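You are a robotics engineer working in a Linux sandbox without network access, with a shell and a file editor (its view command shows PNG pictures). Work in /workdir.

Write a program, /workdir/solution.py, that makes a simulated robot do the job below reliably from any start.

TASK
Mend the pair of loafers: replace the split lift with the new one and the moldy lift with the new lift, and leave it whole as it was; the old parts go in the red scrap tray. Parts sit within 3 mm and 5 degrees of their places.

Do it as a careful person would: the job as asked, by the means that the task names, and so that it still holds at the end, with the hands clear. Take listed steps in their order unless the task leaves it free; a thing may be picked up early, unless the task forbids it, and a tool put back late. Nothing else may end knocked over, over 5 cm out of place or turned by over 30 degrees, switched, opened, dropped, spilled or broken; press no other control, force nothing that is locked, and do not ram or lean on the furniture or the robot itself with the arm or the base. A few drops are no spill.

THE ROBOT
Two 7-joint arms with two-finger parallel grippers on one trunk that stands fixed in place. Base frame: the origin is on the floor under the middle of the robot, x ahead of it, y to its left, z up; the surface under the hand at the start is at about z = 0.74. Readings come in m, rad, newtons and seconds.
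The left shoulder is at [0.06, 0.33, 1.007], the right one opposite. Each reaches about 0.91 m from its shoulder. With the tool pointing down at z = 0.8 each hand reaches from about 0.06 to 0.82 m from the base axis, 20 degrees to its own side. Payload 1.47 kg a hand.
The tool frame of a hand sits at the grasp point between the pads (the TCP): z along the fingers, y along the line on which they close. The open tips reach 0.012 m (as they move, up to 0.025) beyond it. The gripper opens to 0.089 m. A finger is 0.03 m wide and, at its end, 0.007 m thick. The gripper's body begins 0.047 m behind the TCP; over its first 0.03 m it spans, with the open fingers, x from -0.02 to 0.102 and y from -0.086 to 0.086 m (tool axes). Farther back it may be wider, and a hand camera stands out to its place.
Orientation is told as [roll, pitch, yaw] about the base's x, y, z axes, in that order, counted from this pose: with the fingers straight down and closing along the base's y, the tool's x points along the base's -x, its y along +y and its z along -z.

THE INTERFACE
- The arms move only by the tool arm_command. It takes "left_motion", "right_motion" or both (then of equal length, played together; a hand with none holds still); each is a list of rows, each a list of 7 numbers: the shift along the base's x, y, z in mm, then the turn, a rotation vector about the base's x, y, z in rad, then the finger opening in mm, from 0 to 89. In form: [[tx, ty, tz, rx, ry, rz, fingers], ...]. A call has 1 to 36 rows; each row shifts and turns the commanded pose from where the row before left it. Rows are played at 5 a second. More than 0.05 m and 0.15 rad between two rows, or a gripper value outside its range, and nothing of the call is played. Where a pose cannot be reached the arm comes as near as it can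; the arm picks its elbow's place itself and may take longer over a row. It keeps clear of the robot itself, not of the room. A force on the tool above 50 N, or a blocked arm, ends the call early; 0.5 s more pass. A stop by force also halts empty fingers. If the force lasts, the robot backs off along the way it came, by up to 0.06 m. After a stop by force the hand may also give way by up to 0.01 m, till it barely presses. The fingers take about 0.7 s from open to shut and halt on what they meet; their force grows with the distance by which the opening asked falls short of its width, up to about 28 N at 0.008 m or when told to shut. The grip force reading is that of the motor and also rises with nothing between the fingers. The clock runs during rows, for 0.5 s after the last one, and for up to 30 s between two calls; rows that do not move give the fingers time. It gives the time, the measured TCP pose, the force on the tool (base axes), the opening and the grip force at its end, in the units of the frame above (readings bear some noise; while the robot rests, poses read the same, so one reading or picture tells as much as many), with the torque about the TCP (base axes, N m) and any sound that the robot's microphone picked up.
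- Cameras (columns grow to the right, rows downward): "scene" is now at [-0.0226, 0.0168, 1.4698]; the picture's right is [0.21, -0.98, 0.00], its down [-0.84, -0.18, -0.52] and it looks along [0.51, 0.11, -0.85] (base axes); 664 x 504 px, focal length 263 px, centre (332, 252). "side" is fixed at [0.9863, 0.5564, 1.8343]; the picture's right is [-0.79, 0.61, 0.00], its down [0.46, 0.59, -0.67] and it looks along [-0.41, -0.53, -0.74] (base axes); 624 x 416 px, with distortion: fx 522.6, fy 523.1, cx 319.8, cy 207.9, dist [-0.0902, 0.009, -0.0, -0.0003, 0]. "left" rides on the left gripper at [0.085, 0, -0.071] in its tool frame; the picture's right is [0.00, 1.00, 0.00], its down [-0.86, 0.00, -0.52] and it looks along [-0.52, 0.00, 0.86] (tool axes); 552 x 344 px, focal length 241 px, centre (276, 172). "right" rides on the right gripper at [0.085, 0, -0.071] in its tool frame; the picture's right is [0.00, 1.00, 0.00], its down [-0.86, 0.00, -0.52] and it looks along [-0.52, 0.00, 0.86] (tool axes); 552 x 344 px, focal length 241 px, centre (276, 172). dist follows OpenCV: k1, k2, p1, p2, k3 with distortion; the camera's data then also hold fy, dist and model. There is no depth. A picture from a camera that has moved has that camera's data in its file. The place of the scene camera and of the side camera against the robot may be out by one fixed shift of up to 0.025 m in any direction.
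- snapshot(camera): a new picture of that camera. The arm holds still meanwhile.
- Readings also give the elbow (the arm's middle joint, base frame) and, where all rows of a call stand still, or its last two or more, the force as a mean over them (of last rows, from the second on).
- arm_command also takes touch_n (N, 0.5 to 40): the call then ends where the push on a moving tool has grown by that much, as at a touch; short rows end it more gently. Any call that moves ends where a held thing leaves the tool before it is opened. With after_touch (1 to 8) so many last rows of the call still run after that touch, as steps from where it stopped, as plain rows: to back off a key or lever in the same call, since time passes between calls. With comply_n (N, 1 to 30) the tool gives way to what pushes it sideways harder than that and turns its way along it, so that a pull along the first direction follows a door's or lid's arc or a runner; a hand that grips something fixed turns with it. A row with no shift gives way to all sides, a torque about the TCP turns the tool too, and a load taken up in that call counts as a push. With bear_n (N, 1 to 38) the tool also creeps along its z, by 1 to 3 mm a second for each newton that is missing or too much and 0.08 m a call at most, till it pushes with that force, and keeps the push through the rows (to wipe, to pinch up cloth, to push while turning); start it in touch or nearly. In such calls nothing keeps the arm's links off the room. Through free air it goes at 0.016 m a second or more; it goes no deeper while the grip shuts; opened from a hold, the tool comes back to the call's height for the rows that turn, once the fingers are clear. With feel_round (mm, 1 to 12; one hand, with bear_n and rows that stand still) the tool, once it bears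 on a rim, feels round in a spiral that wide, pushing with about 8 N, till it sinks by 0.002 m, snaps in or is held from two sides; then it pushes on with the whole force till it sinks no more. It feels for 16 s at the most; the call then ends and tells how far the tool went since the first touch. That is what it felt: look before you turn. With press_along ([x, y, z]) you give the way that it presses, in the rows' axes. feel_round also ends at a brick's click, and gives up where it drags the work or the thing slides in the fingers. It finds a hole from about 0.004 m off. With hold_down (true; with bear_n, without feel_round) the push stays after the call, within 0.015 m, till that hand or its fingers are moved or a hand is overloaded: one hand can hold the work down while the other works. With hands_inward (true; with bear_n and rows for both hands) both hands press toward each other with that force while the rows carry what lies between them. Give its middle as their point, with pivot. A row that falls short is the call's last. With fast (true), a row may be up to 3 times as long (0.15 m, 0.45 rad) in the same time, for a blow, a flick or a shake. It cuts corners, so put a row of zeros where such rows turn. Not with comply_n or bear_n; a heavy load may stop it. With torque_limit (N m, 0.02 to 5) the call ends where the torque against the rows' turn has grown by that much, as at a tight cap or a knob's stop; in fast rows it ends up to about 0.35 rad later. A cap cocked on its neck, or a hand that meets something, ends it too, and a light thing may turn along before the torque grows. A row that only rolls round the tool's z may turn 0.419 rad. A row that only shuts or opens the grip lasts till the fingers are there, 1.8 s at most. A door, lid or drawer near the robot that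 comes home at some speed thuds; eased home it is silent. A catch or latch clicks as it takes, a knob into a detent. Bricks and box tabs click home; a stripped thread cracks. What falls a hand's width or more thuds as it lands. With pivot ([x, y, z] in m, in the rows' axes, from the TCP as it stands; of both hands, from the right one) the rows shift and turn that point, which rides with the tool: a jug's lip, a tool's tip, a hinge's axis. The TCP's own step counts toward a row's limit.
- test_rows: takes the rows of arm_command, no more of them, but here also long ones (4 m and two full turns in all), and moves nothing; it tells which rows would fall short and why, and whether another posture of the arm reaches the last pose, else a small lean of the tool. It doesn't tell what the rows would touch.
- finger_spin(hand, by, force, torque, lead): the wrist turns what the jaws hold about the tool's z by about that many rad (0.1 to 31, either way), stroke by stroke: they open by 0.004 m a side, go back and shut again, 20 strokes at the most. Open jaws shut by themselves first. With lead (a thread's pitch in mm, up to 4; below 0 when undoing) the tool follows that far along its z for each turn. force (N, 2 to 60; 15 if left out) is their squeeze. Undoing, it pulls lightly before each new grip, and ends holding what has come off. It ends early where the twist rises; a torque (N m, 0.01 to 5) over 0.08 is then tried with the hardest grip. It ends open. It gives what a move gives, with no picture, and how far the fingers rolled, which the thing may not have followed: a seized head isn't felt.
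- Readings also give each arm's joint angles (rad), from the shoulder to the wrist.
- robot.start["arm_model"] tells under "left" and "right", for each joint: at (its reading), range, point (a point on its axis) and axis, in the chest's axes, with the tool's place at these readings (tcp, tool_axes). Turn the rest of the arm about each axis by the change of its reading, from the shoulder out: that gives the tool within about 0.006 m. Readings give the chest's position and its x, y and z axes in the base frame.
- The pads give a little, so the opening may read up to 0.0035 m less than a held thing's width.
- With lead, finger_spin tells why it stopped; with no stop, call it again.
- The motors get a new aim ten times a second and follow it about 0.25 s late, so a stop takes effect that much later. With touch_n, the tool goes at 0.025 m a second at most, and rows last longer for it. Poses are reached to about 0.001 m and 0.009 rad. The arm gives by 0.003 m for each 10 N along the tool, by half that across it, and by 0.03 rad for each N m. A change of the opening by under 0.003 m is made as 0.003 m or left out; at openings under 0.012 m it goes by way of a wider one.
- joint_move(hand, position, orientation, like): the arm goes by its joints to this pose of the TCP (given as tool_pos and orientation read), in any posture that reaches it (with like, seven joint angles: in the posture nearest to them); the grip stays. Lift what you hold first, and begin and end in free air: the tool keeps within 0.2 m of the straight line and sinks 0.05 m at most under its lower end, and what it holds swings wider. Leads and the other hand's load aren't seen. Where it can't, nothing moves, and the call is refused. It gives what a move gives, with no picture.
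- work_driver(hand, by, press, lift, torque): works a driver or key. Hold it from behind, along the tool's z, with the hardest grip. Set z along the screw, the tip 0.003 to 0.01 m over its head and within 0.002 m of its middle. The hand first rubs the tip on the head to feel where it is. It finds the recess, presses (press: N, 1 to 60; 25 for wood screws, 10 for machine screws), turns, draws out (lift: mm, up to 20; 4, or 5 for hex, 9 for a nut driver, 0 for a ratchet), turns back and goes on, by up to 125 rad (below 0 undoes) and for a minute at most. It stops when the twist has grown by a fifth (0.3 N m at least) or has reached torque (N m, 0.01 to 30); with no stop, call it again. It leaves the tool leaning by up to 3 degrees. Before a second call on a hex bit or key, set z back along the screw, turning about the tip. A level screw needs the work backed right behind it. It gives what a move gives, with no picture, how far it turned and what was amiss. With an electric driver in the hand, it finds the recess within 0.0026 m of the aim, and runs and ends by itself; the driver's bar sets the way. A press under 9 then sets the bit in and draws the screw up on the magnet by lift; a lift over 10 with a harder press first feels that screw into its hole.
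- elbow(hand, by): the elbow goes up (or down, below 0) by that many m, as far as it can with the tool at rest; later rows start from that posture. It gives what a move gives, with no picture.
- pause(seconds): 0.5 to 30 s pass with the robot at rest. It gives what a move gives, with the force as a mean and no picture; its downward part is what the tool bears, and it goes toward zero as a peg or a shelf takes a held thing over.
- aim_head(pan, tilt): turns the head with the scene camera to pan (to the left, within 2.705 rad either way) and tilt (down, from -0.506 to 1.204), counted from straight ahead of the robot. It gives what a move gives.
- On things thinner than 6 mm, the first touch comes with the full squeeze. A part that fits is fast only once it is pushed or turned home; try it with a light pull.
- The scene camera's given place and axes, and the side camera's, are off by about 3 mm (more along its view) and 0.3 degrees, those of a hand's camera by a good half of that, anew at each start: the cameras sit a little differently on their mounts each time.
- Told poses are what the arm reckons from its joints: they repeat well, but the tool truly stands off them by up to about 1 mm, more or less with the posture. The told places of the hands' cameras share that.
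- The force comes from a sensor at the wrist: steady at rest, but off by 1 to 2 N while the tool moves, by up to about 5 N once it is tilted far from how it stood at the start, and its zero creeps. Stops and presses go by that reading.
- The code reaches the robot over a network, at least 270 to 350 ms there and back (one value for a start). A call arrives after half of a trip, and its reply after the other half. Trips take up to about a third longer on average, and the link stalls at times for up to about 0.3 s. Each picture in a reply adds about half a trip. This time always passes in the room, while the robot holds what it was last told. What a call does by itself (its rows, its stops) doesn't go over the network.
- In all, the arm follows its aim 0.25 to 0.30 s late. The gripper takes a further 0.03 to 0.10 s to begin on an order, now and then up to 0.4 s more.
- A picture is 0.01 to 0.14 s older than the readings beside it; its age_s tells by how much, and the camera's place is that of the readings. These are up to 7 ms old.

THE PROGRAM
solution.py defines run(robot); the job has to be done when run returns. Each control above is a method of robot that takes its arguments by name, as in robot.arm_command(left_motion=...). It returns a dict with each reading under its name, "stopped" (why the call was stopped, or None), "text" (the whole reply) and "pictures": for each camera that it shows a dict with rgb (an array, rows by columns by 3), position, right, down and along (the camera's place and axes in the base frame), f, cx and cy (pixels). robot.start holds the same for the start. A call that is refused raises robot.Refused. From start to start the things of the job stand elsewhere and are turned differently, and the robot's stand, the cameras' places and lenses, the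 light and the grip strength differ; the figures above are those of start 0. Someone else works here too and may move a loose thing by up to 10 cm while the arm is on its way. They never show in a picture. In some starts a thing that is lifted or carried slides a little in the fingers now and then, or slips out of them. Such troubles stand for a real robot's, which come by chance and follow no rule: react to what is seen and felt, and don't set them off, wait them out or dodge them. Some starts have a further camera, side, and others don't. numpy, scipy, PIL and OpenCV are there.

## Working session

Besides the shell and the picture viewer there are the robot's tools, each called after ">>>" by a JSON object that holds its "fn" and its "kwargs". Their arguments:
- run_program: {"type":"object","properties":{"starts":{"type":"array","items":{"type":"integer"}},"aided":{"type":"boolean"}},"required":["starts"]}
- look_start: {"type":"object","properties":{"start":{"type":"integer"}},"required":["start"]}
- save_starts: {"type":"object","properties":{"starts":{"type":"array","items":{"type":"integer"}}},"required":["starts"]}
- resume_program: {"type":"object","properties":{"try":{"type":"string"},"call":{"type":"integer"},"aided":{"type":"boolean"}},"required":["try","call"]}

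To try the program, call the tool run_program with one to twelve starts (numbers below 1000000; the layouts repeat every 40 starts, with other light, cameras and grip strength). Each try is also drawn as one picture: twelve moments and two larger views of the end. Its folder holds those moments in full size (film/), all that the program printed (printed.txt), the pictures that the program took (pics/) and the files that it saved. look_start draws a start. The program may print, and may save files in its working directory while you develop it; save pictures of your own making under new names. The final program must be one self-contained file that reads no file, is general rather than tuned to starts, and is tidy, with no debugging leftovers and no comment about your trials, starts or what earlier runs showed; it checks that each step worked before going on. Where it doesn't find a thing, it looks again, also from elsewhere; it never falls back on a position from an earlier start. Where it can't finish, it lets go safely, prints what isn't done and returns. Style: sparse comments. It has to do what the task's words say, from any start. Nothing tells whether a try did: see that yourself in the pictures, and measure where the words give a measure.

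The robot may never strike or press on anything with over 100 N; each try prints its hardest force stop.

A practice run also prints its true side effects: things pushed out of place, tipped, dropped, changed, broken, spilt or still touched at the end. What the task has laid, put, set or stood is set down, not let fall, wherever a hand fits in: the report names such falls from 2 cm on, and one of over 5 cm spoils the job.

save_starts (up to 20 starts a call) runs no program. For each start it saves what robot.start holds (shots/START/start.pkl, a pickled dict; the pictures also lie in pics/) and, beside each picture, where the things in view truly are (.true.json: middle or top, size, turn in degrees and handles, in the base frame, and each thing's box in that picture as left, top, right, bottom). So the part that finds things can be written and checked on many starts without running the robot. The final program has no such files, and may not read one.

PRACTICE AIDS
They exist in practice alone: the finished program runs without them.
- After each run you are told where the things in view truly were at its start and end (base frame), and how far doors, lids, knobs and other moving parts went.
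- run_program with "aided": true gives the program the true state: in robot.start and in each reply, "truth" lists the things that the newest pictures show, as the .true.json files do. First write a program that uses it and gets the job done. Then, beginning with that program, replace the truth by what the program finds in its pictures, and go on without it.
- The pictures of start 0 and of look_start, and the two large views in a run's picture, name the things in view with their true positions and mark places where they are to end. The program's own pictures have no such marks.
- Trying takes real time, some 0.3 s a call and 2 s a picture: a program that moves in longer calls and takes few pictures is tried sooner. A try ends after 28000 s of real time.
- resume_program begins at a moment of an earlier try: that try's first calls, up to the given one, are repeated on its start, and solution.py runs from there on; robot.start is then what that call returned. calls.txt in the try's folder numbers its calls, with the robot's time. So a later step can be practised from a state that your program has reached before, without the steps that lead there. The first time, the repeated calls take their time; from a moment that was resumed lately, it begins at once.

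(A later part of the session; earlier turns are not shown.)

View /tmp/p754b.png

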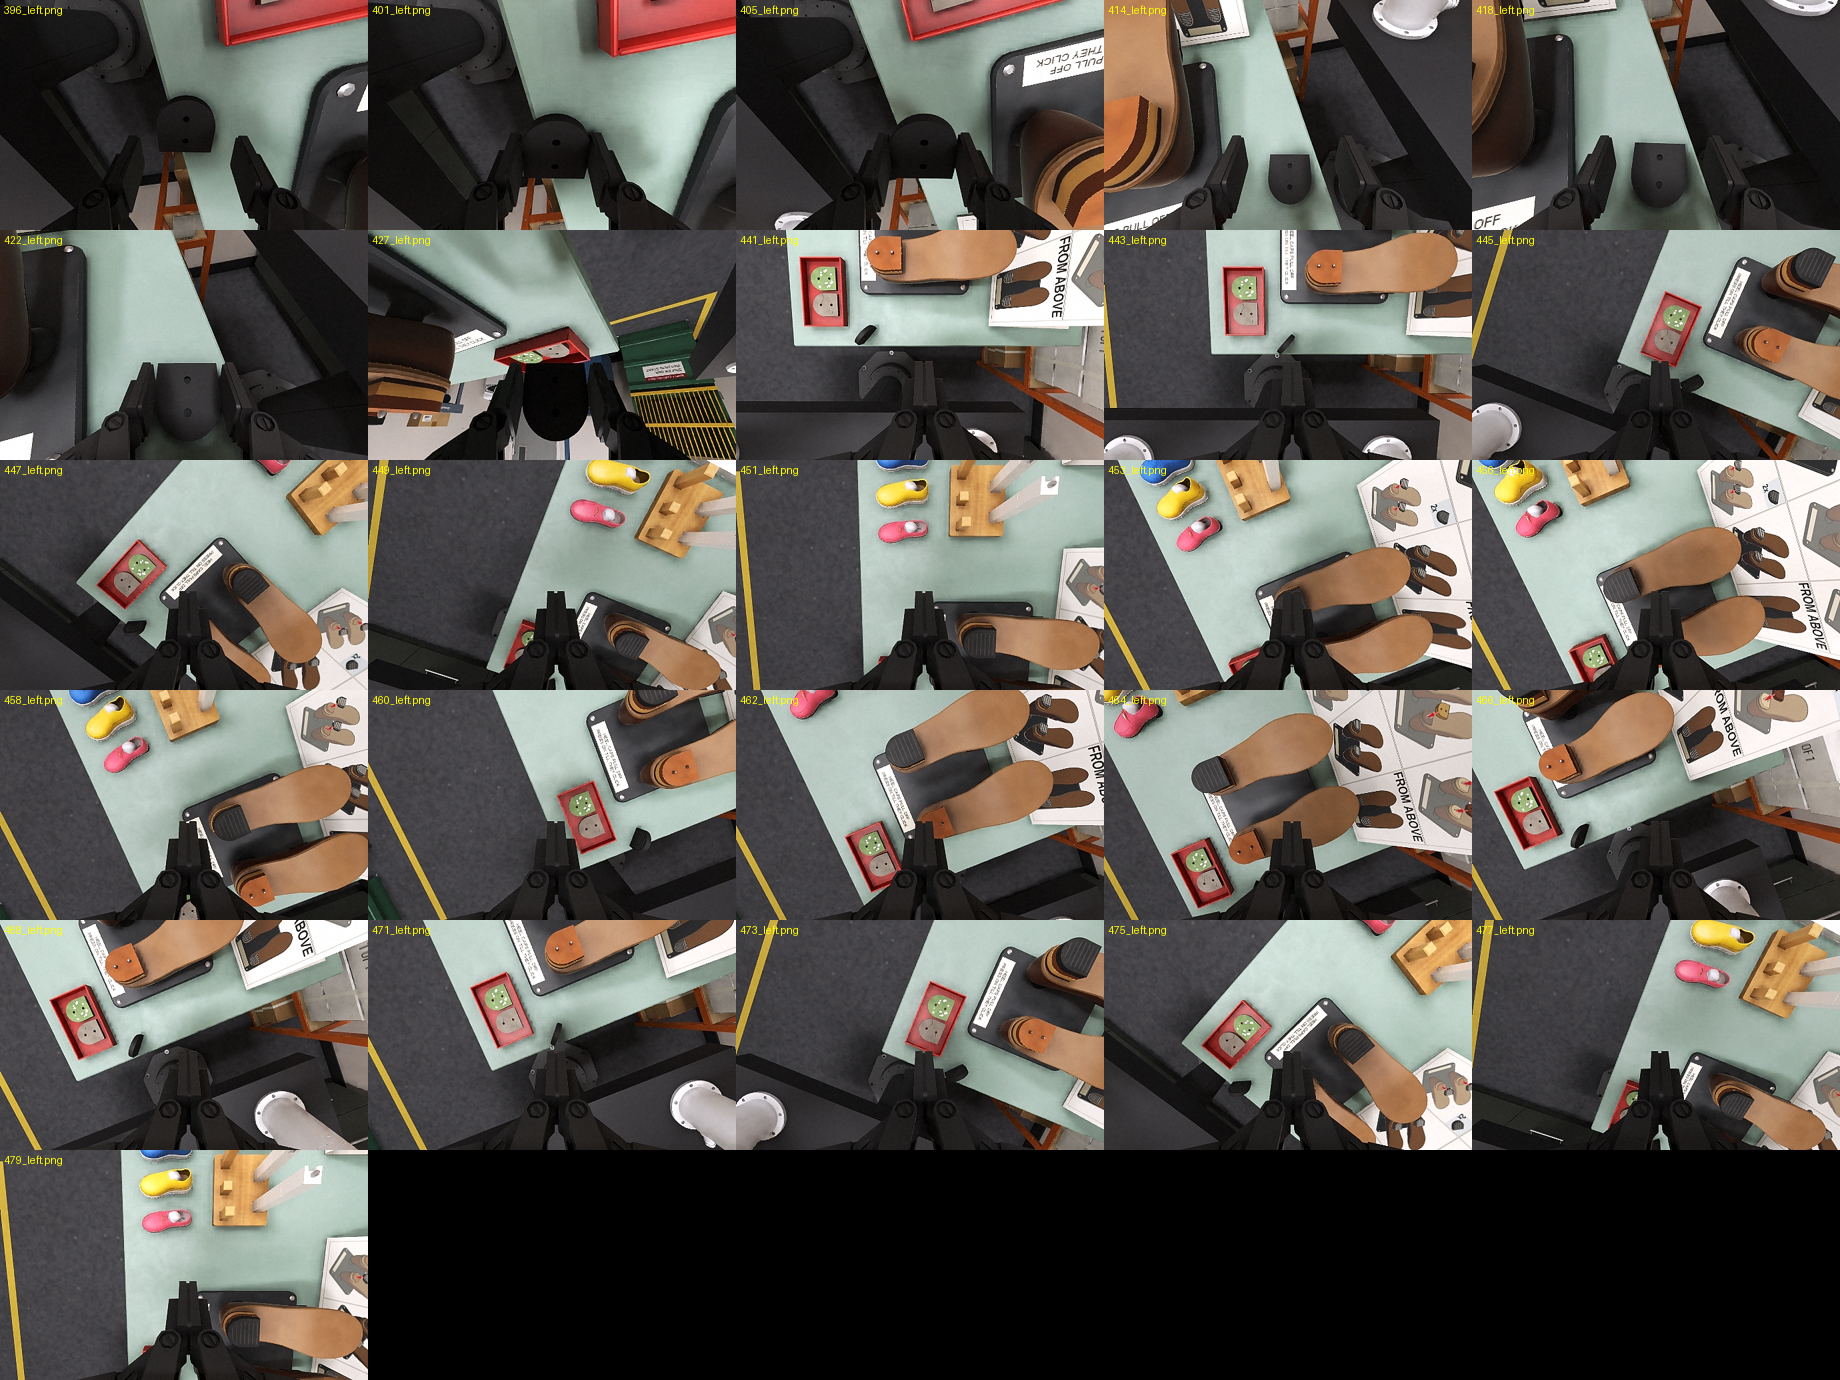

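```bash
cd /workdir && wc -l p[1-7]_*.py && cat p7_*.py
```

```text
  193 p1_base.py
  155 p2_arm.py
   63 p3_view.py
  138 p4_fit.py
  227 p5_find.py
  148 p6_room.py
  639 p7_job.py
 1563 total


class Heel:
    """The seat of a heel, what is missing from its pins, and the arm and grip that work on it."""

    def __init__(self, pose):
        self.pose, self.readings = pose, 0
        self.missing = []
        self.spoilt = self.clicked = True
        self.doubtful = False
        self.name = self.arm = self.grip = None

    @property
    def free_level(self):
        return self.pose.shifted((3 - len(self.missing)) * LIFT * UP)

    @property
    def mended(self):
        return self.clicked and not self.spoilt

    @property
    def wanted(self):
        return self.missing[-1] if self.missing and not self.spoilt else None

    def lose(self, kind):
        self.missing.append("new lift" if kind in OLD else kind)
        self.spoilt, self.clicked = self.spoilt and kind not in OLD, False

    def gain(self, kind):
        self.missing.pop()
        self.spoilt = self.spoilt or kind in OLD

    def note(self, seen, kind):
        """Average in where a gripped part sat; the cap's reading only serves till a lift has been read."""
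        self.readings += kind != "heel cap"
        x, y, _ = self.pose.to_local(seen.place)
        self.pose = self.pose.moved(np.array([x, y, 0, 0, 0, 0]) / max(self.readings, 1))


class Cobbler:
    # Where the camera goes and what it looks at, in the stand's frame; the second round is for what the first misses.
    OUTLOOKS = ((((-0.19, -0.06), (-0.17, -0.03)), ((-0.17, 0.06), (-0.16, 0.0)), ((-0.12, 0.19), (-0.1, 0.12)),
                 ((0.05, 0.14), (0.05, 0.06)), ((0.2, 0.22), (0.22, 0.1)), ((0.3, 0.06), (0.26, 0.03)),
                 ((0.19, -0.06), (0.2, -0.06))),
                (((0.16, -0.14), (0.17, -0.15)), ((0.15, 0.05), (0.15, 0.02)), ((-0.02, 0.21), (0.0, 0.15)),
                 ((0.0, 0.0), (0.0, -0.04)), ((0.0, -0.11), (0.0, -0.1)), ((-0.17, -0.14), (-0.17, -0.15))))
    UPRIGHT = [Grip(yaw) for yaw in TURNS]
    GRIPS = UPRIGHT + [Grip(yaw, lean) for yaw in TURNS for lean in (0.15, 0.3, 0.45, -0.2)]
    # A cap that lies on its tread is taken at a slant, stood on its straight edge and taken again from its other face.
    SLANT, COUNTER_SLANT = Grip(np.pi / 2, 1.0), Grip(np.pi / 2, 1.0, OTHER_FACE)
    NUDGES = 0.0012 * np.array([(0, 0), (0, 1), (0, -1), (1, 0), (-1, 0),
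                                (1, 1), (-1, -1), (1, -1), (-1, 1), (0, 2), (0, -2)])

    def __init__(self, robot):
        self.robot = robot
        self.arms = [Arm(robot, name) for name in HANDS]
        self.arm = self.stand = self.room = None
        self.heels = []
        self.tray = Thing("tray")
        self.loose = [Thing("new lift"), Thing("new lift")]
        self.scrapped, self.tried = {}, []
        self.held = self.grip = None
        self.ready = False

    # Getting about

    def use(self, arm):
        if arm is self.arm:
            return
        if self.arm:
            self.rise()
        for other in self.arms:
            if other is not arm:
                other.rest()
        arm.wake()
        self.arm = arm
        if self.stand and arm.bench_tint is None:
            view = self.view_from(self.stand.to_world([0.0, 0.1, 0.39]), self.stand.to_world([0.0, 0.1, 0.0]))
            arm.bench_tint = view.colour(self.stand.to_world(AROUND_STAND))

    def rise(self, z=TABLE + 0.285):
        if self.arm.aim.place[2] < z:
            try:
                self.arm.go(self.arm.aim.at_height(z))
            except OutOfReach:
                self.arm.swing(self.arm.aim.at_height(z))

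    def look(self):
        view = self.arm.look()
        if self.arm.holding:
            self.held.pose = self.arm.tool @ self.grip.inverse()
            view.hide(self.held.hull(0.003))
        return view

    def view_from(self, eye, target):
        self.rise()
        refused = []
        for pose in self.arm.viewpoints(eye, target):
            if all(pose.distance(other) > 0.04 for other in refused):
                try:
                    self.arm.swing(pose)
                    break
                except self.robot.Refused:
                    refused.append(pose)
        return self.look()

    def travel(self, goal, hover):
        """Go up, across and over a goal, no higher than is needed to clear everything on the way."""
        arm = self.arm
        points = hand_points(arm.opening)
        if arm.holding:
            points = np.r_[points, self.grip.to_local(prism(OUTLINE, 0.0))]
        self.furnish()
        z = goal.place[2] + hover
        while z < TABLE + 0.23:
            sweep = arm.sweep(arm.aim.at_height(max(z, arm.aim.place[2])), goal.at_height(z))
            if self.room.rise_over(np.array([pose.to_world(points) for pose in sweep])) < -0.014:
                break
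            z += 0.01
        self.rise(z)
        arm.swing(goal.at_height(z))
        if z > goal.place[2] + hover:
            arm.go(goal.shifted(hover * UP), touch_n=8)

    # Keeping track of the bench

    def things(self):
        return [thing for thing in [self.tray, *self.loose, *self.scrapped.values()] if thing.pose]

    def furnish(self, without=None):
        self.room.furnish([thing for thing in self.things() if thing is not without])

    def find_heels(self):
        """Find the stand and its heels, the split one first, and choose how to work on each."""
        self.stand = None
        self.use(self.arms[0])
        for x, y in ((0.5, 0.04), (0.52, -0.1), (0.55, 0.2), (0.4, 0.1), (0.6, 0.05), (0.45, 0.35), (0.42, -0.15)):
            view = self.view_from(np.array([x, y, TABLE + 0.44]), np.array([x, y - 0.06, TABLE]))
            self.stand = find_stand(view)
            if self.stand:
                break
        else:
            raise Trouble("the loafers were not found")
        self.arm.bench_tint = view.colour(self.stand.to_world(AROUND_STAND))
        self.heels = [Heel(self.stand.moved([x, 0, SEAT, 0, 0, 0])) for x in HEELS]
        views = self.survey()
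        if not self.tray.pose:
            raise Trouble("the scrap tray was not found")
        self.heels.sort(key=lambda heel: greenness(views, heel.pose))
        for heel, name in zip(self.heels, OLD):
            ways = [(arm, Grip(yaw)) for yaw in (-np.pi / 2, np.pi / 2) for arm in self.arms]
            ways = [(arm, grip) for arm, grip in ways if arm.reaches(heel.pose @ grip.tool)]
            if not ways:
                raise Trouble("a heel is out of reach")
            heel.name = name
            heel.arm, heel.grip = min(ways, key=lambda way: way[0].chain.stretch(heel.pose @ way[1].tool) > 0.62)

    def survey(self):
        """Look at the bench from all round, and from further places if something is still missing."""
        views = []
        for outlooks in self.OUTLOOKS:
            views += [self.view_from(self.stand.to_world([*eye, 0.39]), self.stand.to_world([*target, 0.0]))
                      for eye, target in outlooks]
            if self.take_stock(views):
                break
        return views

    def take_stock(self, views):
        """Find the tray and the loose parts, and map what else stands there. Returns whether all were found."""
        trays = [found for found in map(find_tray, views) if found]
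        if trays:
            self.move_tray(max(trays, key=lambda found: found[0])[1])
        for part in self.loose:
            if part.pose and max(refine(view, part.kind, part.pose)[0] for view in views) < 0.5:
                part.pose = None
        missing = [part for part in self.loose if not part.pose]
        self.room = Room(self.stand, views, self.things())
        for part in missing:
            self.furnish()
            poses = filter(None, map(self.room.settle, filter(self.unclaimed, locate(views, part.kind, self.stand))))
            part.pose = min(poses, key=self.failures_near, default=None)
        if missing:
            self.room = Room(self.stand, views, self.things())
        return bool(trays) and all(part.pose for part in self.loose)

    def failures_near(self, pose):
        return sum(pose.distance(other) < 0.04 for other in self.tried)

    def unclaimed(self, pose):
        """Whether a part seen there is none of those that are already known, on the bench or in a heel."""
        in_heel = any(pose.distance(heel.pose) < 0.035 and pose.place[2] < heel.free_level.place[2] - 0.004
                      for heel in self.heels)
        twice = any(pose.distance(thing.pose) < 0.012 for thing in self.things() if thing is not self.tray)
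        on_bench = pose.place[2] > TABLE - 0.01 and self.stand.to_local(pose.place)[1] > BACKDROP + 0.03
        return on_bench and not in_heel and not twice

    def move_tray(self, pose):
        if self.tray.pose and abs(wrap(pose.yaw - self.tray.pose.yaw)) > np.pi / 2:
            pose = pose.moved([0, 0, 0, 0, 0, np.pi])
        for part in self.scrapped.values():
            part.pose = pose @ self.tray.pose.inverse() @ part.pose
        self.tray.pose = pose

    def find_again(self, part):
        """Look for a part where it was and round about. Returns how far it has moved, or None if it is gone."""
        view, before, least = self.look(), part.pose, 0.33 if part.on_bench else 0.2
        quality, pose = refine(view, part.kind, before, 0.005, 0.005)
        if quality < 1.5 * least:
            part.pose = None
            found = [item for item in find_parts(view, part.kind, before.place, 0.13) if self.unclaimed(item[1])]
            quality, pose = max([(quality, pose), *found], key=lambda item: item[0])
        if quality <= least:
            part.pose = None
            return None
        part.pose, part.inverted = pose, part.kind == "heel cap" and shows_holes(view, pose)
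        return pose.distance(before) + 0.05 * Rotation.from_matrix(pose.axes @ before.axes.T).magnitude()

    # Picking up and setting down

    def plan_grip(self, parts, heel):
        """The part, arm and grip to use, and how crowded that is; a grip that needs no second pick is preferred."""
        options = []
        for part in parts:
            self.furnish(without=part)
            direct = self.SLANT if part.inverted or part.on_edge else heel.grip
            for grip in [direct] if part.on_edge else [direct, *self.GRIPS]:
                tool, points = part.pose @ grip.tool, part.pose.to_world(grip.points)
                blocked = self.straddles_tray(points) or points[:, 2].min() < TABLE - 0.002
                crowding = self.room.crowding(points) + 100 * blocked
                cost = crowding + (0 if grip is direct else grip.cost + 5) + 10 * part.pose.distance(heel.pose)
                cost += 15 * abs(tool.axes[2, 1])
                cost += sum(20 for other in self.tried
                            if other.distance(tool) < 0.012 and abs(wrap(other.yaw - tool.yaw)) < 0.4)
                options += [(cost + 6 * (arm is not heel.arm), part, arm, grip, crowding) for arm in self.arms]
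        for _, part, arm, grip, crowding in sorted(options, key=lambda option: option[0]):
            if arm.reaches(part.pose @ grip.tool):
                return part, arm, grip, crowding
        return parts[0], None, None, np.inf

    def straddles_tray(self, points):
        """Whether a hand there would have the tray's wall between its fingers."""
        points = np.abs(self.tray.pose.to_local(points))
        inside = np.all(points[points[:, 2] < TRAY_RIM, :2] < TRAY[2] - 0.002, axis=1)
        return inside.any() and not inside.all()

    def in_tray(self, part):
        return np.all(np.abs(self.tray.pose.to_local(part.hull())) < [*TRAY[2] + 0.002, TRAY_RIM + 0.004])

    def pick_up(self, parts, heel):
        """Take one of some like parts, or first draw it to where it can be taken."""
        if len(self.tried) % 4 == 3:
            for part in parts:
                part.pose = None
        if not any(part.pose for part in parts):
            self.survey()
        kind, parts = parts[0].kind, [part for part in parts if part.pose]
        if not parts:
            raise Trouble(f"no {kind} was found")
        part, arm, grip, crowding = self.plan_grip(parts, heel)
        failures = self.failures_near(part.pose)
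        awkward = crowding > (6 if failures else 12) or failures > 1 or part.pose.tilt > 1.15 and not part.on_edge
        if awkward and kind in OLD and self.in_tray(part) and (self.scrapped or part.tries > 3):
            print(f"The {kind} fell into the tray and stays there: the fingers do not fit round it.")
            self.loose.remove(part)
            self.scrapped[kind] = part
            self.tried.clear()
            return
        if awkward and self.drag(part, self.way_out(part)):
            return
        if crowding > 100:
            part.pose = None
            raise Trouble(f"the {kind} cannot be gripped where it lies")
        self.tried.append(part.pose @ grip.tool)
        self.come_down(arm, part, grip)
        if not self.close(part, grip):
            part.pose = None
            raise Trouble(f"the fingers missed the {kind}")
        self.loose.remove(part)
        self.tried.clear()
        self.ready = kind in OLD or (arm is heel.arm and grip is heel.grip and arm.opening < 0.0535 and part.on_bench
                                     and kind == heel.wanted and not part.inverted)
        if part.pose.place[2] < TABLE + 0.04 and self.room.overhung(part):
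            arm.shift(0.003 * UP + self.way_out(part), 0.004, touch_n=8)
        arm.shift(0.02 * UP, 0.007)

    def come_down(self, arm, part, grip):
        """Bring the open fingers round a part, following it by two looks on the way."""
        self.use(arm)
        arm.fingers(grip.wide)
        self.travel(part.pose @ grip.tool, 0.08)
        for height in (0.03, 0.0):
            moved = self.find_again(part)
            if moved is None or moved > 0.012:
                raise Trouble(f"the {part.kind} is not where it was")
            goal = part.pose @ grip.tool
            arm.go(goal.at_height(arm.aim.place[2]))
            if arm.lower(goal.place[2] + height, 5) > 0.003:
                arm.shift(0.02 * UP)
                raise Trouble(f"something is in the way of the {part.kind}")

    def way_out(self, part):
        """The short slide that gives the most room round a part, downhill if it is propped up."""
        self.furnish(without=part)
        middle, slope = part.pose.to_world(part.height / 2 * UP), part.pose.axes[:, 2]
        flat = Pose.flat([*middle[:2], max(part.hull()[:, 2].min(), TABLE + TRAY_FLOOR + 1e-4)], part.pose.yaw)
        steps = grid_round(np.zeros(2), 0.036, 0.004, 0.0)
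        steps = steps[np.linalg.norm(steps, axis=2) < 0.037][:, None]
        costs = np.min([grip.cost + self.room.crowding(flat.to_world(grip.points) + steps)
                        for grip in self.UPRIGHT], axis=0)
        costs += self.room.crowding(flat.to_world(FOOTPRINT + 0.002 * UP) + steps)
        rim = part.pose.to_world(loop(OUTLINE * 0.85, 0.006)[0])
< truncated lines 320-333 >
...n).moved([0.015 * np.sign(lean), 0, -tip_reach(0.0), 0, 0, 0])
            crowding = self.room.crowding(tool.to_world(hand_points(0.0)) + [[0 * step], [step]]).max()
            cost = crowding + 10 * abs(lean) + 200 * np.linalg.norm(lead)
            ways += [(cost + 2 * (arm is not self.arm), arm, tool) for arm in self.arms if crowding < 14]
        return next(((arm, tool) for _, arm, tool in sorted(ways, key=lambda way: way[0]) if arm.reaches(tool)), None)

    def drag(self, part, step):
        """Slide a part under the shut fingertips and look at the bench again; False if there is no way to."""
        plan = part.drags < 4 and np.linalg.norm(step) > 0.006 and self.plan_drag(part, step)
        if not plan:
            return False
        arm, tool = plan
        self.use(arm)
        arm.fingers(0.0)
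        self.travel(tool, 0.06)
        part.drags, part.pose = part.drags + 1, None
        if 0.004 < arm.lower(tool.place[2] - 0.012, 3) < 0.05:
            arm.shift(step, 0.003, bear_n=4, press_along=[0.0, 0.0, -1.0])
        arm.shift(0.04 * UP)
        tray = self.tray.pose
        self.survey()
        part.drags += 4 * (self.tray.pose.distance(tray) > 0.008)
        return True

    def close(self, part, grip):
        """Shut the fingers on a part that is still at rest, and see how it sits between them."""
        arm = self.arm
        width = arm.fingers(0.04)
        if not 0.047 < width < 0.068:
            arm.fingers(grip.wide)
            return False
        self.centre()
        view = arm.look()
        if grip.square and width < 0.0535:
            pose = part.pose.moved([part.pose.to_local(arm.tool.place)[0], 0, 0, 0, 0, 0])
            if not arm.calibrated:
                self.calibrate(view, part.kind, pose)
            pose = refine(view, part.kind, pose, 0.0, 0.006, 0.06)[1]
        else:
            pose = refine(view, part.kind, part.pose, 0.006, 0.006, 0.9)[1]
        arm.holding, self.held, self.grip = True, part, pose.inverse() @ arm.tool
        return True

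    def centre(self):
        """Give way along the closing line till neither finger pushes a fixed part aside."""
        across = self.arm.aim.axes[:, 1]
        for _ in range(3):
            push = (self.arm.read("force") - self.arm.idle_force) @ across
            if abs(push) < 2.0:
                break
            self.arm.shift(np.clip(2e-4 * push, -0.002, 0.002) * across)

    def calibrate(self, view, kind, pose):
        """Correct the camera's place by a part of known height that lies midway between the fingers."""
        arm, shape = self.arm, shape_of(kind)
        seen = search(view, shape, pose, view.colour(pose.to_world(FACE + LIFT * UP)),
                      x=either_way(0.005, 0.001), y=either_way(0.013, 0.001), z=either_way(0.006, 0.0012))
        seen, support = fit([view], shape, seen, x=0.003, y=0.005, z=0.003, yaw=0.03)
        if support > 0.5:
            arm.lens = arm.lens - (pose.to_local(seen.place) * [1, 0, 1]) @ pose.axes.T @ arm.tool.axes
            arm.calibrated, view.eye = kind != "heel cap", arm.tool.to_world(arm.lens)

    def has_slid(self):
        view, before = self.arm.look(), self.arm.tool @ self.grip.inverse()
        now = refine(view, self.held.kind, before, 0.0, 0.012, 0.06)[1]
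        return now.distance(before) > 0.0008 or abs(wrap(now.yaw - before.yaw)) > 0.03

    def release(self, gap=0.012):
        self.arm.holding = False
        self.arm.fingers(self.arm.opening + gap)
        self.arm.shift(0.03 * UP, 0.01)

    def plan_place(self, spots, yaws, costs, gap, lie=AS_IS, then=None):
        """The best spot and yaw for the held part to lie on; `then` is an arm and grip that must work there too."""
        width = self.arm.opening
        hand = self.grip.to_world(hand_points(width + gap, width))
        hand = lie.to_world(np.r_[hand, prism(HALO / 1.33, 0.003), *([then[1].points] if then else [])])
        table = np.array([costs + self.room.crowding(spots[:, None] + hand @ about_z(yaw).T)
                          + 0.4 * abs(wrap(yaw + self.grip.yaw - self.arm.aim.yaw)) for yaw in yaws])
        for index in np.argsort(table, axis=None)[:9000]:
            spot = Pose.flat(spots[index % len(spots)], yaws[index // len(spots)])
            if self.arm.reaches(spot @ lie @ self.grip) and (not then or then[0].reaches(spot @ lie @ then[1].tool)):
                return spot
        raise Trouble(f"there is no room to put the {self.held.kind} down")

    def set_down(self, pose, gap, slack=0.013):
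        """Lower the held part till it touches and let go. Returns how early it touched; beyond the slack it is kept."""
        arm, goal = self.arm, pose @ self.grip
        arm.go(goal.at_height(arm.aim.place[2]))
        early = arm.lower(goal.place[2] - 0.002, 3.5)
        if early > slack:
            arm.shift(0.03 * UP)
        else:
            self.release(gap)
        return early

    def park(self, heel=None):
        """One try at setting the held part down on a bare place where the grip that it needs next can take it."""
        part, lie, then = self.held, AS_IS, heel and (heel.arm, heel.grip)
        if heel and part.inverted:
            lie, grip = (ON_EDGE, self.COUNTER_SLANT) if self.grip.lean > 0.8 else (AS_IS, self.SLANT)
            then = self.arm, grip
        self.furnish()
        spots = grid_round(self.stand.place, 0.3, 0.008, TABLE).reshape(-1, 3)
        spots = spots[self.room.elbow_room[self.room.cells(spots)] > 0.036]
        ends = self.arm.aim.place, (heel.pose if heel else self.arm.aim).place
        costs = sum(share * (8 * np.linalg.norm(spots - end, axis=1) + 60 * self.room.hazard_between(end, spots))
                    for share, end in zip((0.7, 0.3), ends))
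        costs += (np.maximum(0, 0.052 - self.room.elbow_room[self.room.cells(spots)]) / 0.007) ** 2
        costs += sum(20 * (np.linalg.norm((spots - other.place)[:, :2], axis=1) < 0.04) for other in self.tried)
        spot = self.plan_place(spots, self.stand.yaw + TURNS, costs, 0.012, lie, then)
        self.tried.append(spot)
        self.travel(spot @ lie @ self.grip, 0.08)
        view, patch = self.look(), spot.to_world(mesh(*[np.linspace(-0.03, 0.03, 9)] * 2).reshape(-1, 3))
        clutter = view.sees(patch) & (view.sample(view.shows("bench"), patch) < 0.5)
        early = self.set_down(spot @ lie, 0.012, 0.04) if clutter.mean() < 0.1 else None
        if self.arm.holding:
            self.room.draw(self.room.bare, spot, OUTLINE, 0)
            return
        turned = lie is ON_EDGE
        part.pose, part.inverted = spot @ lie @ (OTHER_FACE if turned else AS_IS), part.inverted and not turned
        self.loose.append(part)
        self.held = None
        self.tried.clear()
        if early > 0.013:
            part.pose = None
            self.survey()

    def scrap(self):
        """One try at setting the held part down in the free end of the tray, the fingers opening along its length."""
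        kind, before = self.held.kind, self.tray.pose
        slots = box((-0.026, 0.026), (0.0,), (TRAY_FLOOR,))
        for first in self.scrapped.values():
            # The fingertips stay just above the first lift.
            slots = box((-0.031 * np.sign(before.to_local(first.pose.place)[0]),), (0.0,), (TRAY_FLOOR + LIFT + 0.001,))
        self.furnish()
        yaws = before.yaw - self.grip.yaw + np.array([-0.5, 0.5]) * np.pi
        slot = before.inverse() @ self.plan_place(before.to_world(slots), yaws, 0.0, 0.005)
        self.travel(before @ slot @ self.grip, 0.1)
        found = find_tray(self.look())
        if found:
            self.move_tray(found[1])
        else:
            self.survey()
        if self.tray.pose.distance(before) > 0.012 or abs(wrap(self.tray.pose.yaw - before.yaw)) > 0.2:
            raise Trouble("the tray has moved")
        if not found:
            self.travel(self.tray.pose @ slot @ self.grip, 0.1)
        self.set_down(self.tray.pose @ slot, 0.005)
        if self.arm.holding:
            self.ready = False
            self.survey()
            raise Trouble(f"the {kind} does not go into the tray")
        self.held, pose = None, self.tray.pose @ slot.at_height(TRAY_FLOOR)
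        self.arm.shift(0.06 * UP)
        if not lies_in_tray(self.look(), pose):
            self.loose.append(Thing(kind))
            raise Trouble(f"the {kind} is not seen in the tray")
        self.scrapped[kind] = Thing(kind, pose)

    # Work on the heels

    def hover(self, heel, level):
        """Bring the open hand over a level of a heel and look at it."""
        self.use(heel.arm)
        self.arm.fingers(heel.grip.wide)
        self.travel(level @ heel.grip.tool, 0.03)
        return self.look()

    def take_off(self, heel):
        """Draw the top part off the pins and keep it in the hand."""
        arm, level = heel.arm, heel.free_level.shifted(-LIFT * UP)
        view = self.hover(heel, level)
        part = Thing(kind_of_lift(view, level) if heel.missing else "heel cap", level)
        if not heel.missing:
            quality, seen = refine(view, part.kind, level, 0.008, 0.008, 0.0)
            if quality < 0.2:
                raise Trouble("the heel cap is not where it should be")
            part.pose = Pose(seen.place, level.axes)
        goal = part.pose @ heel.grip.tool
        arm.go(goal.at_height(arm.aim.place[2]))
        if arm.lower(goal.place[2], 6) > 0.003 or not self.close(part, heel.grip):
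            raise Trouble(f"the fingers did not get round the {part.kind}")
        heel.note(arm.tool @ self.grip.inverse(), part.kind)
        heel.lose(part.kind)
        self.ready = part.kind in OLD
        arm.shift((heel.pose.place[2] + PINS + 0.012 - level.place[2]) * UP, 0.005)

    def put_on(self, heel):
        """Slide the held part down the pins; it is kept for a fresh grip if it has slid or will not go on."""
        arm, seat, kind = self.arm, heel.free_level, self.held.kind
        above = heel.pose.place[2] + PINS + 0.006 - seat.place[2]
        self.travel(seat @ self.grip, above + 0.01)
        self.ready = False
        for nudge in self.NUDGES:
            if self.has_slid():
                return
            goal = seat.moved([*nudge, 0, 0, 0, 0]) @ self.grip
            arm.go(goal.shifted(above * UP))
            arm.sounds.clear()
            if arm.lower(goal.place[2] - 0.003, 10, 0.004) < 0.007:
                self.release()
                if not self.sits_on(heel, kind, self.look()):
                    raise Trouble(f"the {kind} does not sit on its heel")
                return
            arm.go(goal.shifted(above * UP))
        heel.doubtful = True
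        raise Trouble(f"the {kind} does not go onto the pins")

    def sight(self, heel):
        """Read afresh where the pins are, from the outline of what is uppermost round them."""
        level = heel.free_level.shifted(-LIFT * UP)
        heel.readings, heel.doubtful = 0, False
        heel.note(refine(self.hover(heel, level), "new lift", level, 0.01, 0.01, 0.0)[1], "new lift")

    def sits_on(self, heel, kind, view):
        """Whether the part that has just left the hand is seated on the heel; if so, that is noted."""
        quality, pose = refine(view, kind, heel.free_level)
        if quality < 0.25 or pose.distance(heel.pose) > 0.003 or abs(wrap(pose.yaw - heel.pose.yaw)) > 0.08:
            return False
        heel.gain(kind)
        heel.clicked = kind == "heel cap" and "snap" in self.arm.sounds
        self.held = None
        return True

    def press(self, heel):
        """Press the cap with the fingertips, harder and harder, till it clicks."""
        arm, top = heel.arm, heel.pose.shifted((2 * LIFT + CAP) * UP)
        goal = top @ heel.grip.tool.at_height(tip_reach(0.0))
        self.use(arm)
        arm.fingers(0.0)
        self.travel(goal, 0.015)
        arm.sounds.clear()
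        idle = arm.read("force")
        arm.lower(goal.place[2] - 0.004, 6)
        for _ in range(18):
            push = arm.read("force") - idle
            if "snap" in arm.sounds or push[2] > 38:
                break
            arm.shift(np.r_[1.5e-4 * push[:2], -0.003])
        arm.go(goal.shifted(0.03 * UP))
        heel.clicked = "snap" in arm.sounds
        if not heel.clicked:
            raise Trouble("the heel cap did not click")

    def recover(self, heel):
        """Account for a part that has slipped out: it is back on the pins, or it has to be looked for."""
        kind = self.held.kind
        self.arm.shift(0.02 * UP)
        if not self.sits_on(heel, kind, self.hover(heel, heel.free_level)):
            self.loose.append(Thing(kind))
            self.held = None
            self.survey()

    def step(self, heel):
        """Do the next thing that this heel needs."""
        strays = [part for part in self.loose
                  if part.tries < 6 and (part.kind in OLD or part.pose and not part.on_bench)]
        if self.held and not self.arm.holding:
            self.recover(heel)
        elif self.held and self.ready and self.held.kind in OLD:
            self.scrap()
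        elif self.held and self.ready:
            self.put_on(heel)
        elif self.held:
            self.park(heel)
        elif strays:
            strays[0].tries += 1
            self.pick_up(strays[:1], heel)
        elif heel.doubtful:
            self.sight(heel)
        elif heel.spoilt:
            self.take_off(heel)
        elif heel.wanted:
            self.pick_up([part for part in self.loose if part.kind == heel.wanted], heel)
        else:
            self.press(heel)

    def attempt(self, action, *arguments):
        try:
            action(*arguments)
            return True
        except (Trouble, self.robot.Refused) as trouble:
            print(f"Setback: {trouble}.")
            return False

    def mend(self, heel):
        setbacks, self.ready = 0, False
        for _ in range(80):
            setbacks += not self.attempt(self.step, heel)
            if heel.mended or setbacks > 14:
                return

    def withdraw(self):
        """Set down whatever is still held and take the hand clear."""
        for _ in range(5):
            if self.arm.holding:
                self.attempt(self.park)
        self.attempt(self.rise)

    def left_undone(self):
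        mended = [heel.name for heel in self.heels if heel.mended]
        return ([f"the heel with the {kind} is not mended" for kind in OLD if kind not in mended]
                + [f"the {kind} is not in the tray" for kind in OLD if kind not in self.scrapped])


def run(robot):
    cobbler = Cobbler(robot)
    if any(cobbler.attempt(cobbler.find_heels) for _ in range(2)):
        for heel in cobbler.heels:
            cobbler.mend(heel)
    if cobbler.arm:
        cobbler.withdraw()
    undone = cobbler.left_undone()
    print(f"Not done: {'; '.join(undone)}." if undone else "Both loafers are mended and the old lifts are in the tray.")
```

```bash
cd /workdir && cat p1_base.py p3_view.py
```

```text
"""Re-heel a pair of loafers: swap the bad lift of each heel for a new one and scrap the old ones."""
import copy
import itertools

import cv2
import numpy as np
from scipy import ndimage
from scipy.optimize import linprog
from scipy.spatial.transform import Rotation

UP = np.array([0.0, 0.0, 1.0])
FINGERS_DOWN = np.diag([-1.0, 1.0, -1.0])
HANDS = ("left", "right")
FREEDOMS = ("x", "y", "z", "pitch", "roll", "yaw")
TURNS = np.arange(-12, 12) * np.pi / 12
TABLE = 0.74
LENS = np.array([0.085, 0.0, -0.071])
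LENS_AXES = np.array([[0.0, 1.0, 0.0], [-0.8561, 0.0, -0.5168], [-0.5168, 0.0, 0.8561]])
STRETCH = 0.638
OLD = ("split lift", "moldy lift")

# A tint is lightness, warmth and greenness of the log colour; the ranges are counted from the bench top's tint.
TINT = np.array([[1 / 3, 1 / 3, 1 / 3], [1.133, 0.133, -0.867], [-0.5, 1.0, -0.5]], np.float32)
COLOURS = {
    "bench": ((-0.9, 0.2), (-0.25, 0.15), (-0.04, 0.12)),
    "dark": ((-4.0, -0.7), (-2.0, 0.0), (-0.25, 0.1)),
    "tray": ((-2.5, 0.2), (0.1, 2.5), (-1.5, -0.26)),
    "heel cap": ((-4.0, -0.65), (-2.0, -0.1), (-0.25, 0.06)),
    "brown lift": ((-2.6, -0.2), (0.3, 1.5), (-0.33, -0.03)),
    "new lift": ((-1.8, 0.5), (0.17, 1.1), (-0.05, 0.18)),
    "moldy lift": ((-2.0, 0.2), (-0.4, 0.5), (0.07, 0.5)),
    "split lift": ((-1.8, -0.05), (-0.32, 0.3), (-0.2, -0.02)),
}


class Trouble(Exception):
    """A step that could not be completed."""


class OutOfReach(Trouble):
    """A straight move that the arm could not follow to its end."""


def wrap(angle):
    return (angle + np.pi) % (2 * np.pi) - np.pi


def turn(vector):
    return Rotation.from_rotvec(vector).as_matrix()


def about_z(angle):
    c, s = np.cos(angle), np.sin(angle)
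    return np.array([[c, -s, 0.0], [s, c, 0.0], [0.0, 0.0, 1.0]])


def box(xs, ys, zs):
    return np.array([[x, y, z] for x in xs for y in ys for z in zs])


def mesh(xs, ys, z=0.0):
    x, y = np.meshgrid(xs, ys)
    return np.stack([x, y, np.full_like(x, z)], axis=-1)


def prism(outline, *levels):
    return np.array([[x, y, z] for z in levels for x, y in outline])


def tip_reach(opening):
    """How far the fingertips stand beyond the TCP; the fingers swing on 55 mm links."""
    return np.sqrt(0.055 ** 2 - (opening / 2 - 0.0095) ** 2) - 0.0298


class Pose:
    """A place and axes: of a thing (the middle of its underside) or of the tool."""

    def __init__(self, place, axes):
        self.place, self.axes = np.array(place, float), axes

    @classmethod
    def flat(cls, place, yaw):
        return cls(place, about_z(yaw))

    @classmethod
    def hand(cls, place, yaw, lean=0.0):
        """Fingers down, leaning about the closing line; a positive lean raises the camera."""
        return cls(place, about_z(yaw) @ FINGERS_DOWN @ turn([0.0, lean, 0.0]))

    @property
    def yaw(self):
        return np.arctan2(-self.axes[0, 1], self.axes[1, 1])

    @property
    def lean(self):
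        return np.arctan2(self.axes[2, 0], -self.axes[2, 2])

    @property
    def tilt(self):
        return np.arccos(min(abs(self.axes[2, 2]), 1.0))

    def to_world(self, points):
        return np.asarray(points) @ self.axes.T + self.place

    def to_local(self, points):
        return (np.asarray(points) - self.place) @ self.axes

    def __matmul__(self, other):
        return Pose(self.to_world(other.place), self.axes @ other.axes)

    def inverse(self):
        return Pose(-self.place @ self.axes, self.axes.T)

    def moved(self, by):
        """Shifted and turned along and about its own axes."""
        return Pose(self.to_world(by[:3]), self.axes @ turn(by[3:]))

    def shifted(self, by):
        return Pose(self.place + by, self.axes)

    def at_height(self, z):
        return Pose([*self.place[:2], z], self.axes)

    def distance(self, other):
        return np.linalg.norm((self.place - other.place)[:2])


class Chain:
    """Kinematics of one arm, with the elbow kept above the line from shoulder to wrist."""

    def __init__(self, model, origin, axes):
        self.at = np.array(model["at"])
        self.range = np.array(model["range"])
        self.points = np.array(model["point"]) @ axes + origin
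        self.axes = np.array(model["axis"]) @ axes
        self.axes /= np.linalg.norm(self.axes, axis=1, keepdims=True)
        self.tool = Pose(np.array(model["tcp"]) @ axes + origin,
                         Rotation.from_matrix((np.array(model["tool_axes"]) @ axes).T).as_matrix())
        self.shoulder = self.points[0]
        self.sense = np.sign(self.axes[0, 2])
        self.room = max(self.sprawl(self.at) - 0.015, 0.47)

    def forward(self, joints):
        link = Pose(np.zeros(3), np.eye(3))
        points, axes = [], []
        for point, axis, step in zip(self.points, self.axes, turn(self.axes * (joints - self.at)[:, None])):
            points.append(link.to_world(point))
            axes.append(link.axes @ axis)
            link = link @ Pose(point - step @ point, step)
        return link @ self.tool, np.array(points), np.array(axes)

    def sprawl(self, joints):
        """How far the elbow's housing stands out to the side; beyond its first place there may be furniture."""
        _, points, axes = self.forward(joints)
        return -self.sense * points[3, 1] + 0.11 * abs(axes[3, 1]) + 0.045 * np.sqrt(max(0, 1 - axes[3, 1] ** 2))

    def bearing(self, place):
        return np.arctan2(place[1] - self.shoulder[1], place[0] - self.shoulder[0])

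    def stretch(self, pose):
        """Distance from the shoulder to the wrist's bend."""
        x, y, z = pose.to_local(self.shoulder)
        return np.hypot(z + 0.247, np.hypot(x, y) - 0.076)

    def within_reach(self, pose):
        """The pose, moved as far towards the shoulder or away from it as is needed to reach it."""
        outward = about_z(self.bearing(pose.place))[:, 0]
        for _ in range(200):
            if self.stretch(pose) <= STRETCH:
                break
            pose = pose.shifted(-0.001 * outward)
        options = (pose.shifted(way * outward) for way in np.arange(0, 0.15, 0.005))
        return next((option for option in options if self.solve(option, margin=0.1) is not None), pose)

    def solve(self, pose, margin=0.35):
        """Joint angles for a pose, or None where it is not comfortably in reach."""
        if not 0.17 < self.stretch(pose) <= STRETCH:
            return None
        joints = np.array([self.sense * self.bearing(pose.to_world([0, 0, -0.247])), 0.3, 0, 1.7, 0, 1.4, 0])
        joints[6] = self.sense * wrap(self.forward(joints)[0].yaw - pose.yaw)
        free = [0, 1, 3, 4, 5, 6]
        for _ in range(60):
            tool, points, spins = self.forward(joints)
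            miss = np.r_[pose.place - tool.place, 0.3 * Rotation.from_matrix(pose.axes @ tool.axes.T).as_rotvec()]
            if np.linalg.norm(miss) < 1e-4:
                joints[6] = wrap(joints[6])
                inside = np.all((joints > self.range[:, 0] + 0.05) & (joints < self.range[:, 1] - 0.05))
                easy = abs(joints[6]) < 3.1 - margin and self.sprawl(joints) < self.room - 0.03 * (margin - 0.35)
                return joints if inside and easy else None
            jac = np.c_[np.cross(spins, tool.place - points), 0.3 * spins].T[:, free]
            step = jac.T @ np.linalg.solve(jac @ jac.T + 1e-4 * np.eye(6), miss)
            joints[free] += step * min(1.0, 0.4 / np.abs(step).max())
        return None


def matches(tint, kind):
    low, high = np.array(COLOURS[kind]).T
    return np.all((tint > low) & (tint < high), axis=-1)


class View:
    """A hand camera's picture, with the fingers masked out."""

    def __init__(self, picture, tool, lens, opening):
        self.eye, self.axes = tool.to_world(lens), LENS_AXES @ tool.axes.T
        self.focal, self.centre = picture["f"], np.array([picture["cx"], picture["cy"]]) - 0.5
        self.rgb = np.asarray(picture["rgb"], np.float32)
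        self.tone = np.sqrt(cv2.GaussianBlur(self.rgb, (0, 0), 0.7) + 4)
        self.tint = np.log(cv2.GaussianBlur(self.rgb, (0, 0), 1.0) + 4) @ TINT.T
        self.clear = np.ones(self.rgb.shape[:2], np.float32)
        half, tip = opening / 2, tip_reach(opening)
        for side in (-1, 1):
            for ys, zs in (((0, 0.009), (-0.03, 0.002)), ((0, 0.016), (-0.06, -0.022)), ((0, 0.042), (-0.075, -0.046))):
                self.hide(tool.to_world(box((-0.018, 0.018), side * (half + np.array(ys)), tip + np.array(zs))))

    def paint(self, image, points, value):
        cv2.fillConvexPoly(image, cv2.convexHull(np.round(self.project(points)).astype(np.int32)), value)

    def hide(self, points):
        self.paint(self.clear, points, 0.0)

    def project(self, points):
        seen = (points - self.eye) @ self.axes.T
        return np.clip(self.centre + self.focal * seen[..., :2] / np.maximum(seen[..., 2:], 1e-3), -9999, 9999)

    @staticmethod
    def read(image, pixels):
        grid = pixels.reshape(-1, pixels.shape[-2], 2).astype(np.float32)
        values = cv2.remap(image, grid, None, cv2.INTER_LINEAR, borderMode=cv2.BORDER_CONSTANT)
        return values.reshape(pixels.shape[:-1] + image.shape[2:])

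    def sample(self, image, points):
        return self.read(image, self.project(points))

    def sees(self, points):
        return self.sample(self.clear, points) > 0.99

    def colour(self, points):
        """Median tint at those of the points that are in view; not a number if too few are."""
        seen = self.sees(points)
        return np.median(self.sample(self.tint, points)[seen], axis=0) if seen.sum() >= 5 else np.full(3, np.nan)

    def shows(self, kind):
        """Where the picture has that kind's colour; the tint must have been set against the bench top's."""
        return (matches(self.tint, kind) * self.clear).astype(np.float32)

    def shifted(self, by):
        view = copy.copy(self)
        view.eye = self.eye + by
        return view

    def silhouette(self, kind):
        """The same view with no edges but those round that kind's colour."""
        view = copy.copy(self)
        view.tone = 8 * cv2.GaussianBlur(self.shows(kind), (0, 0), 1.0)[..., None]
        return view
```

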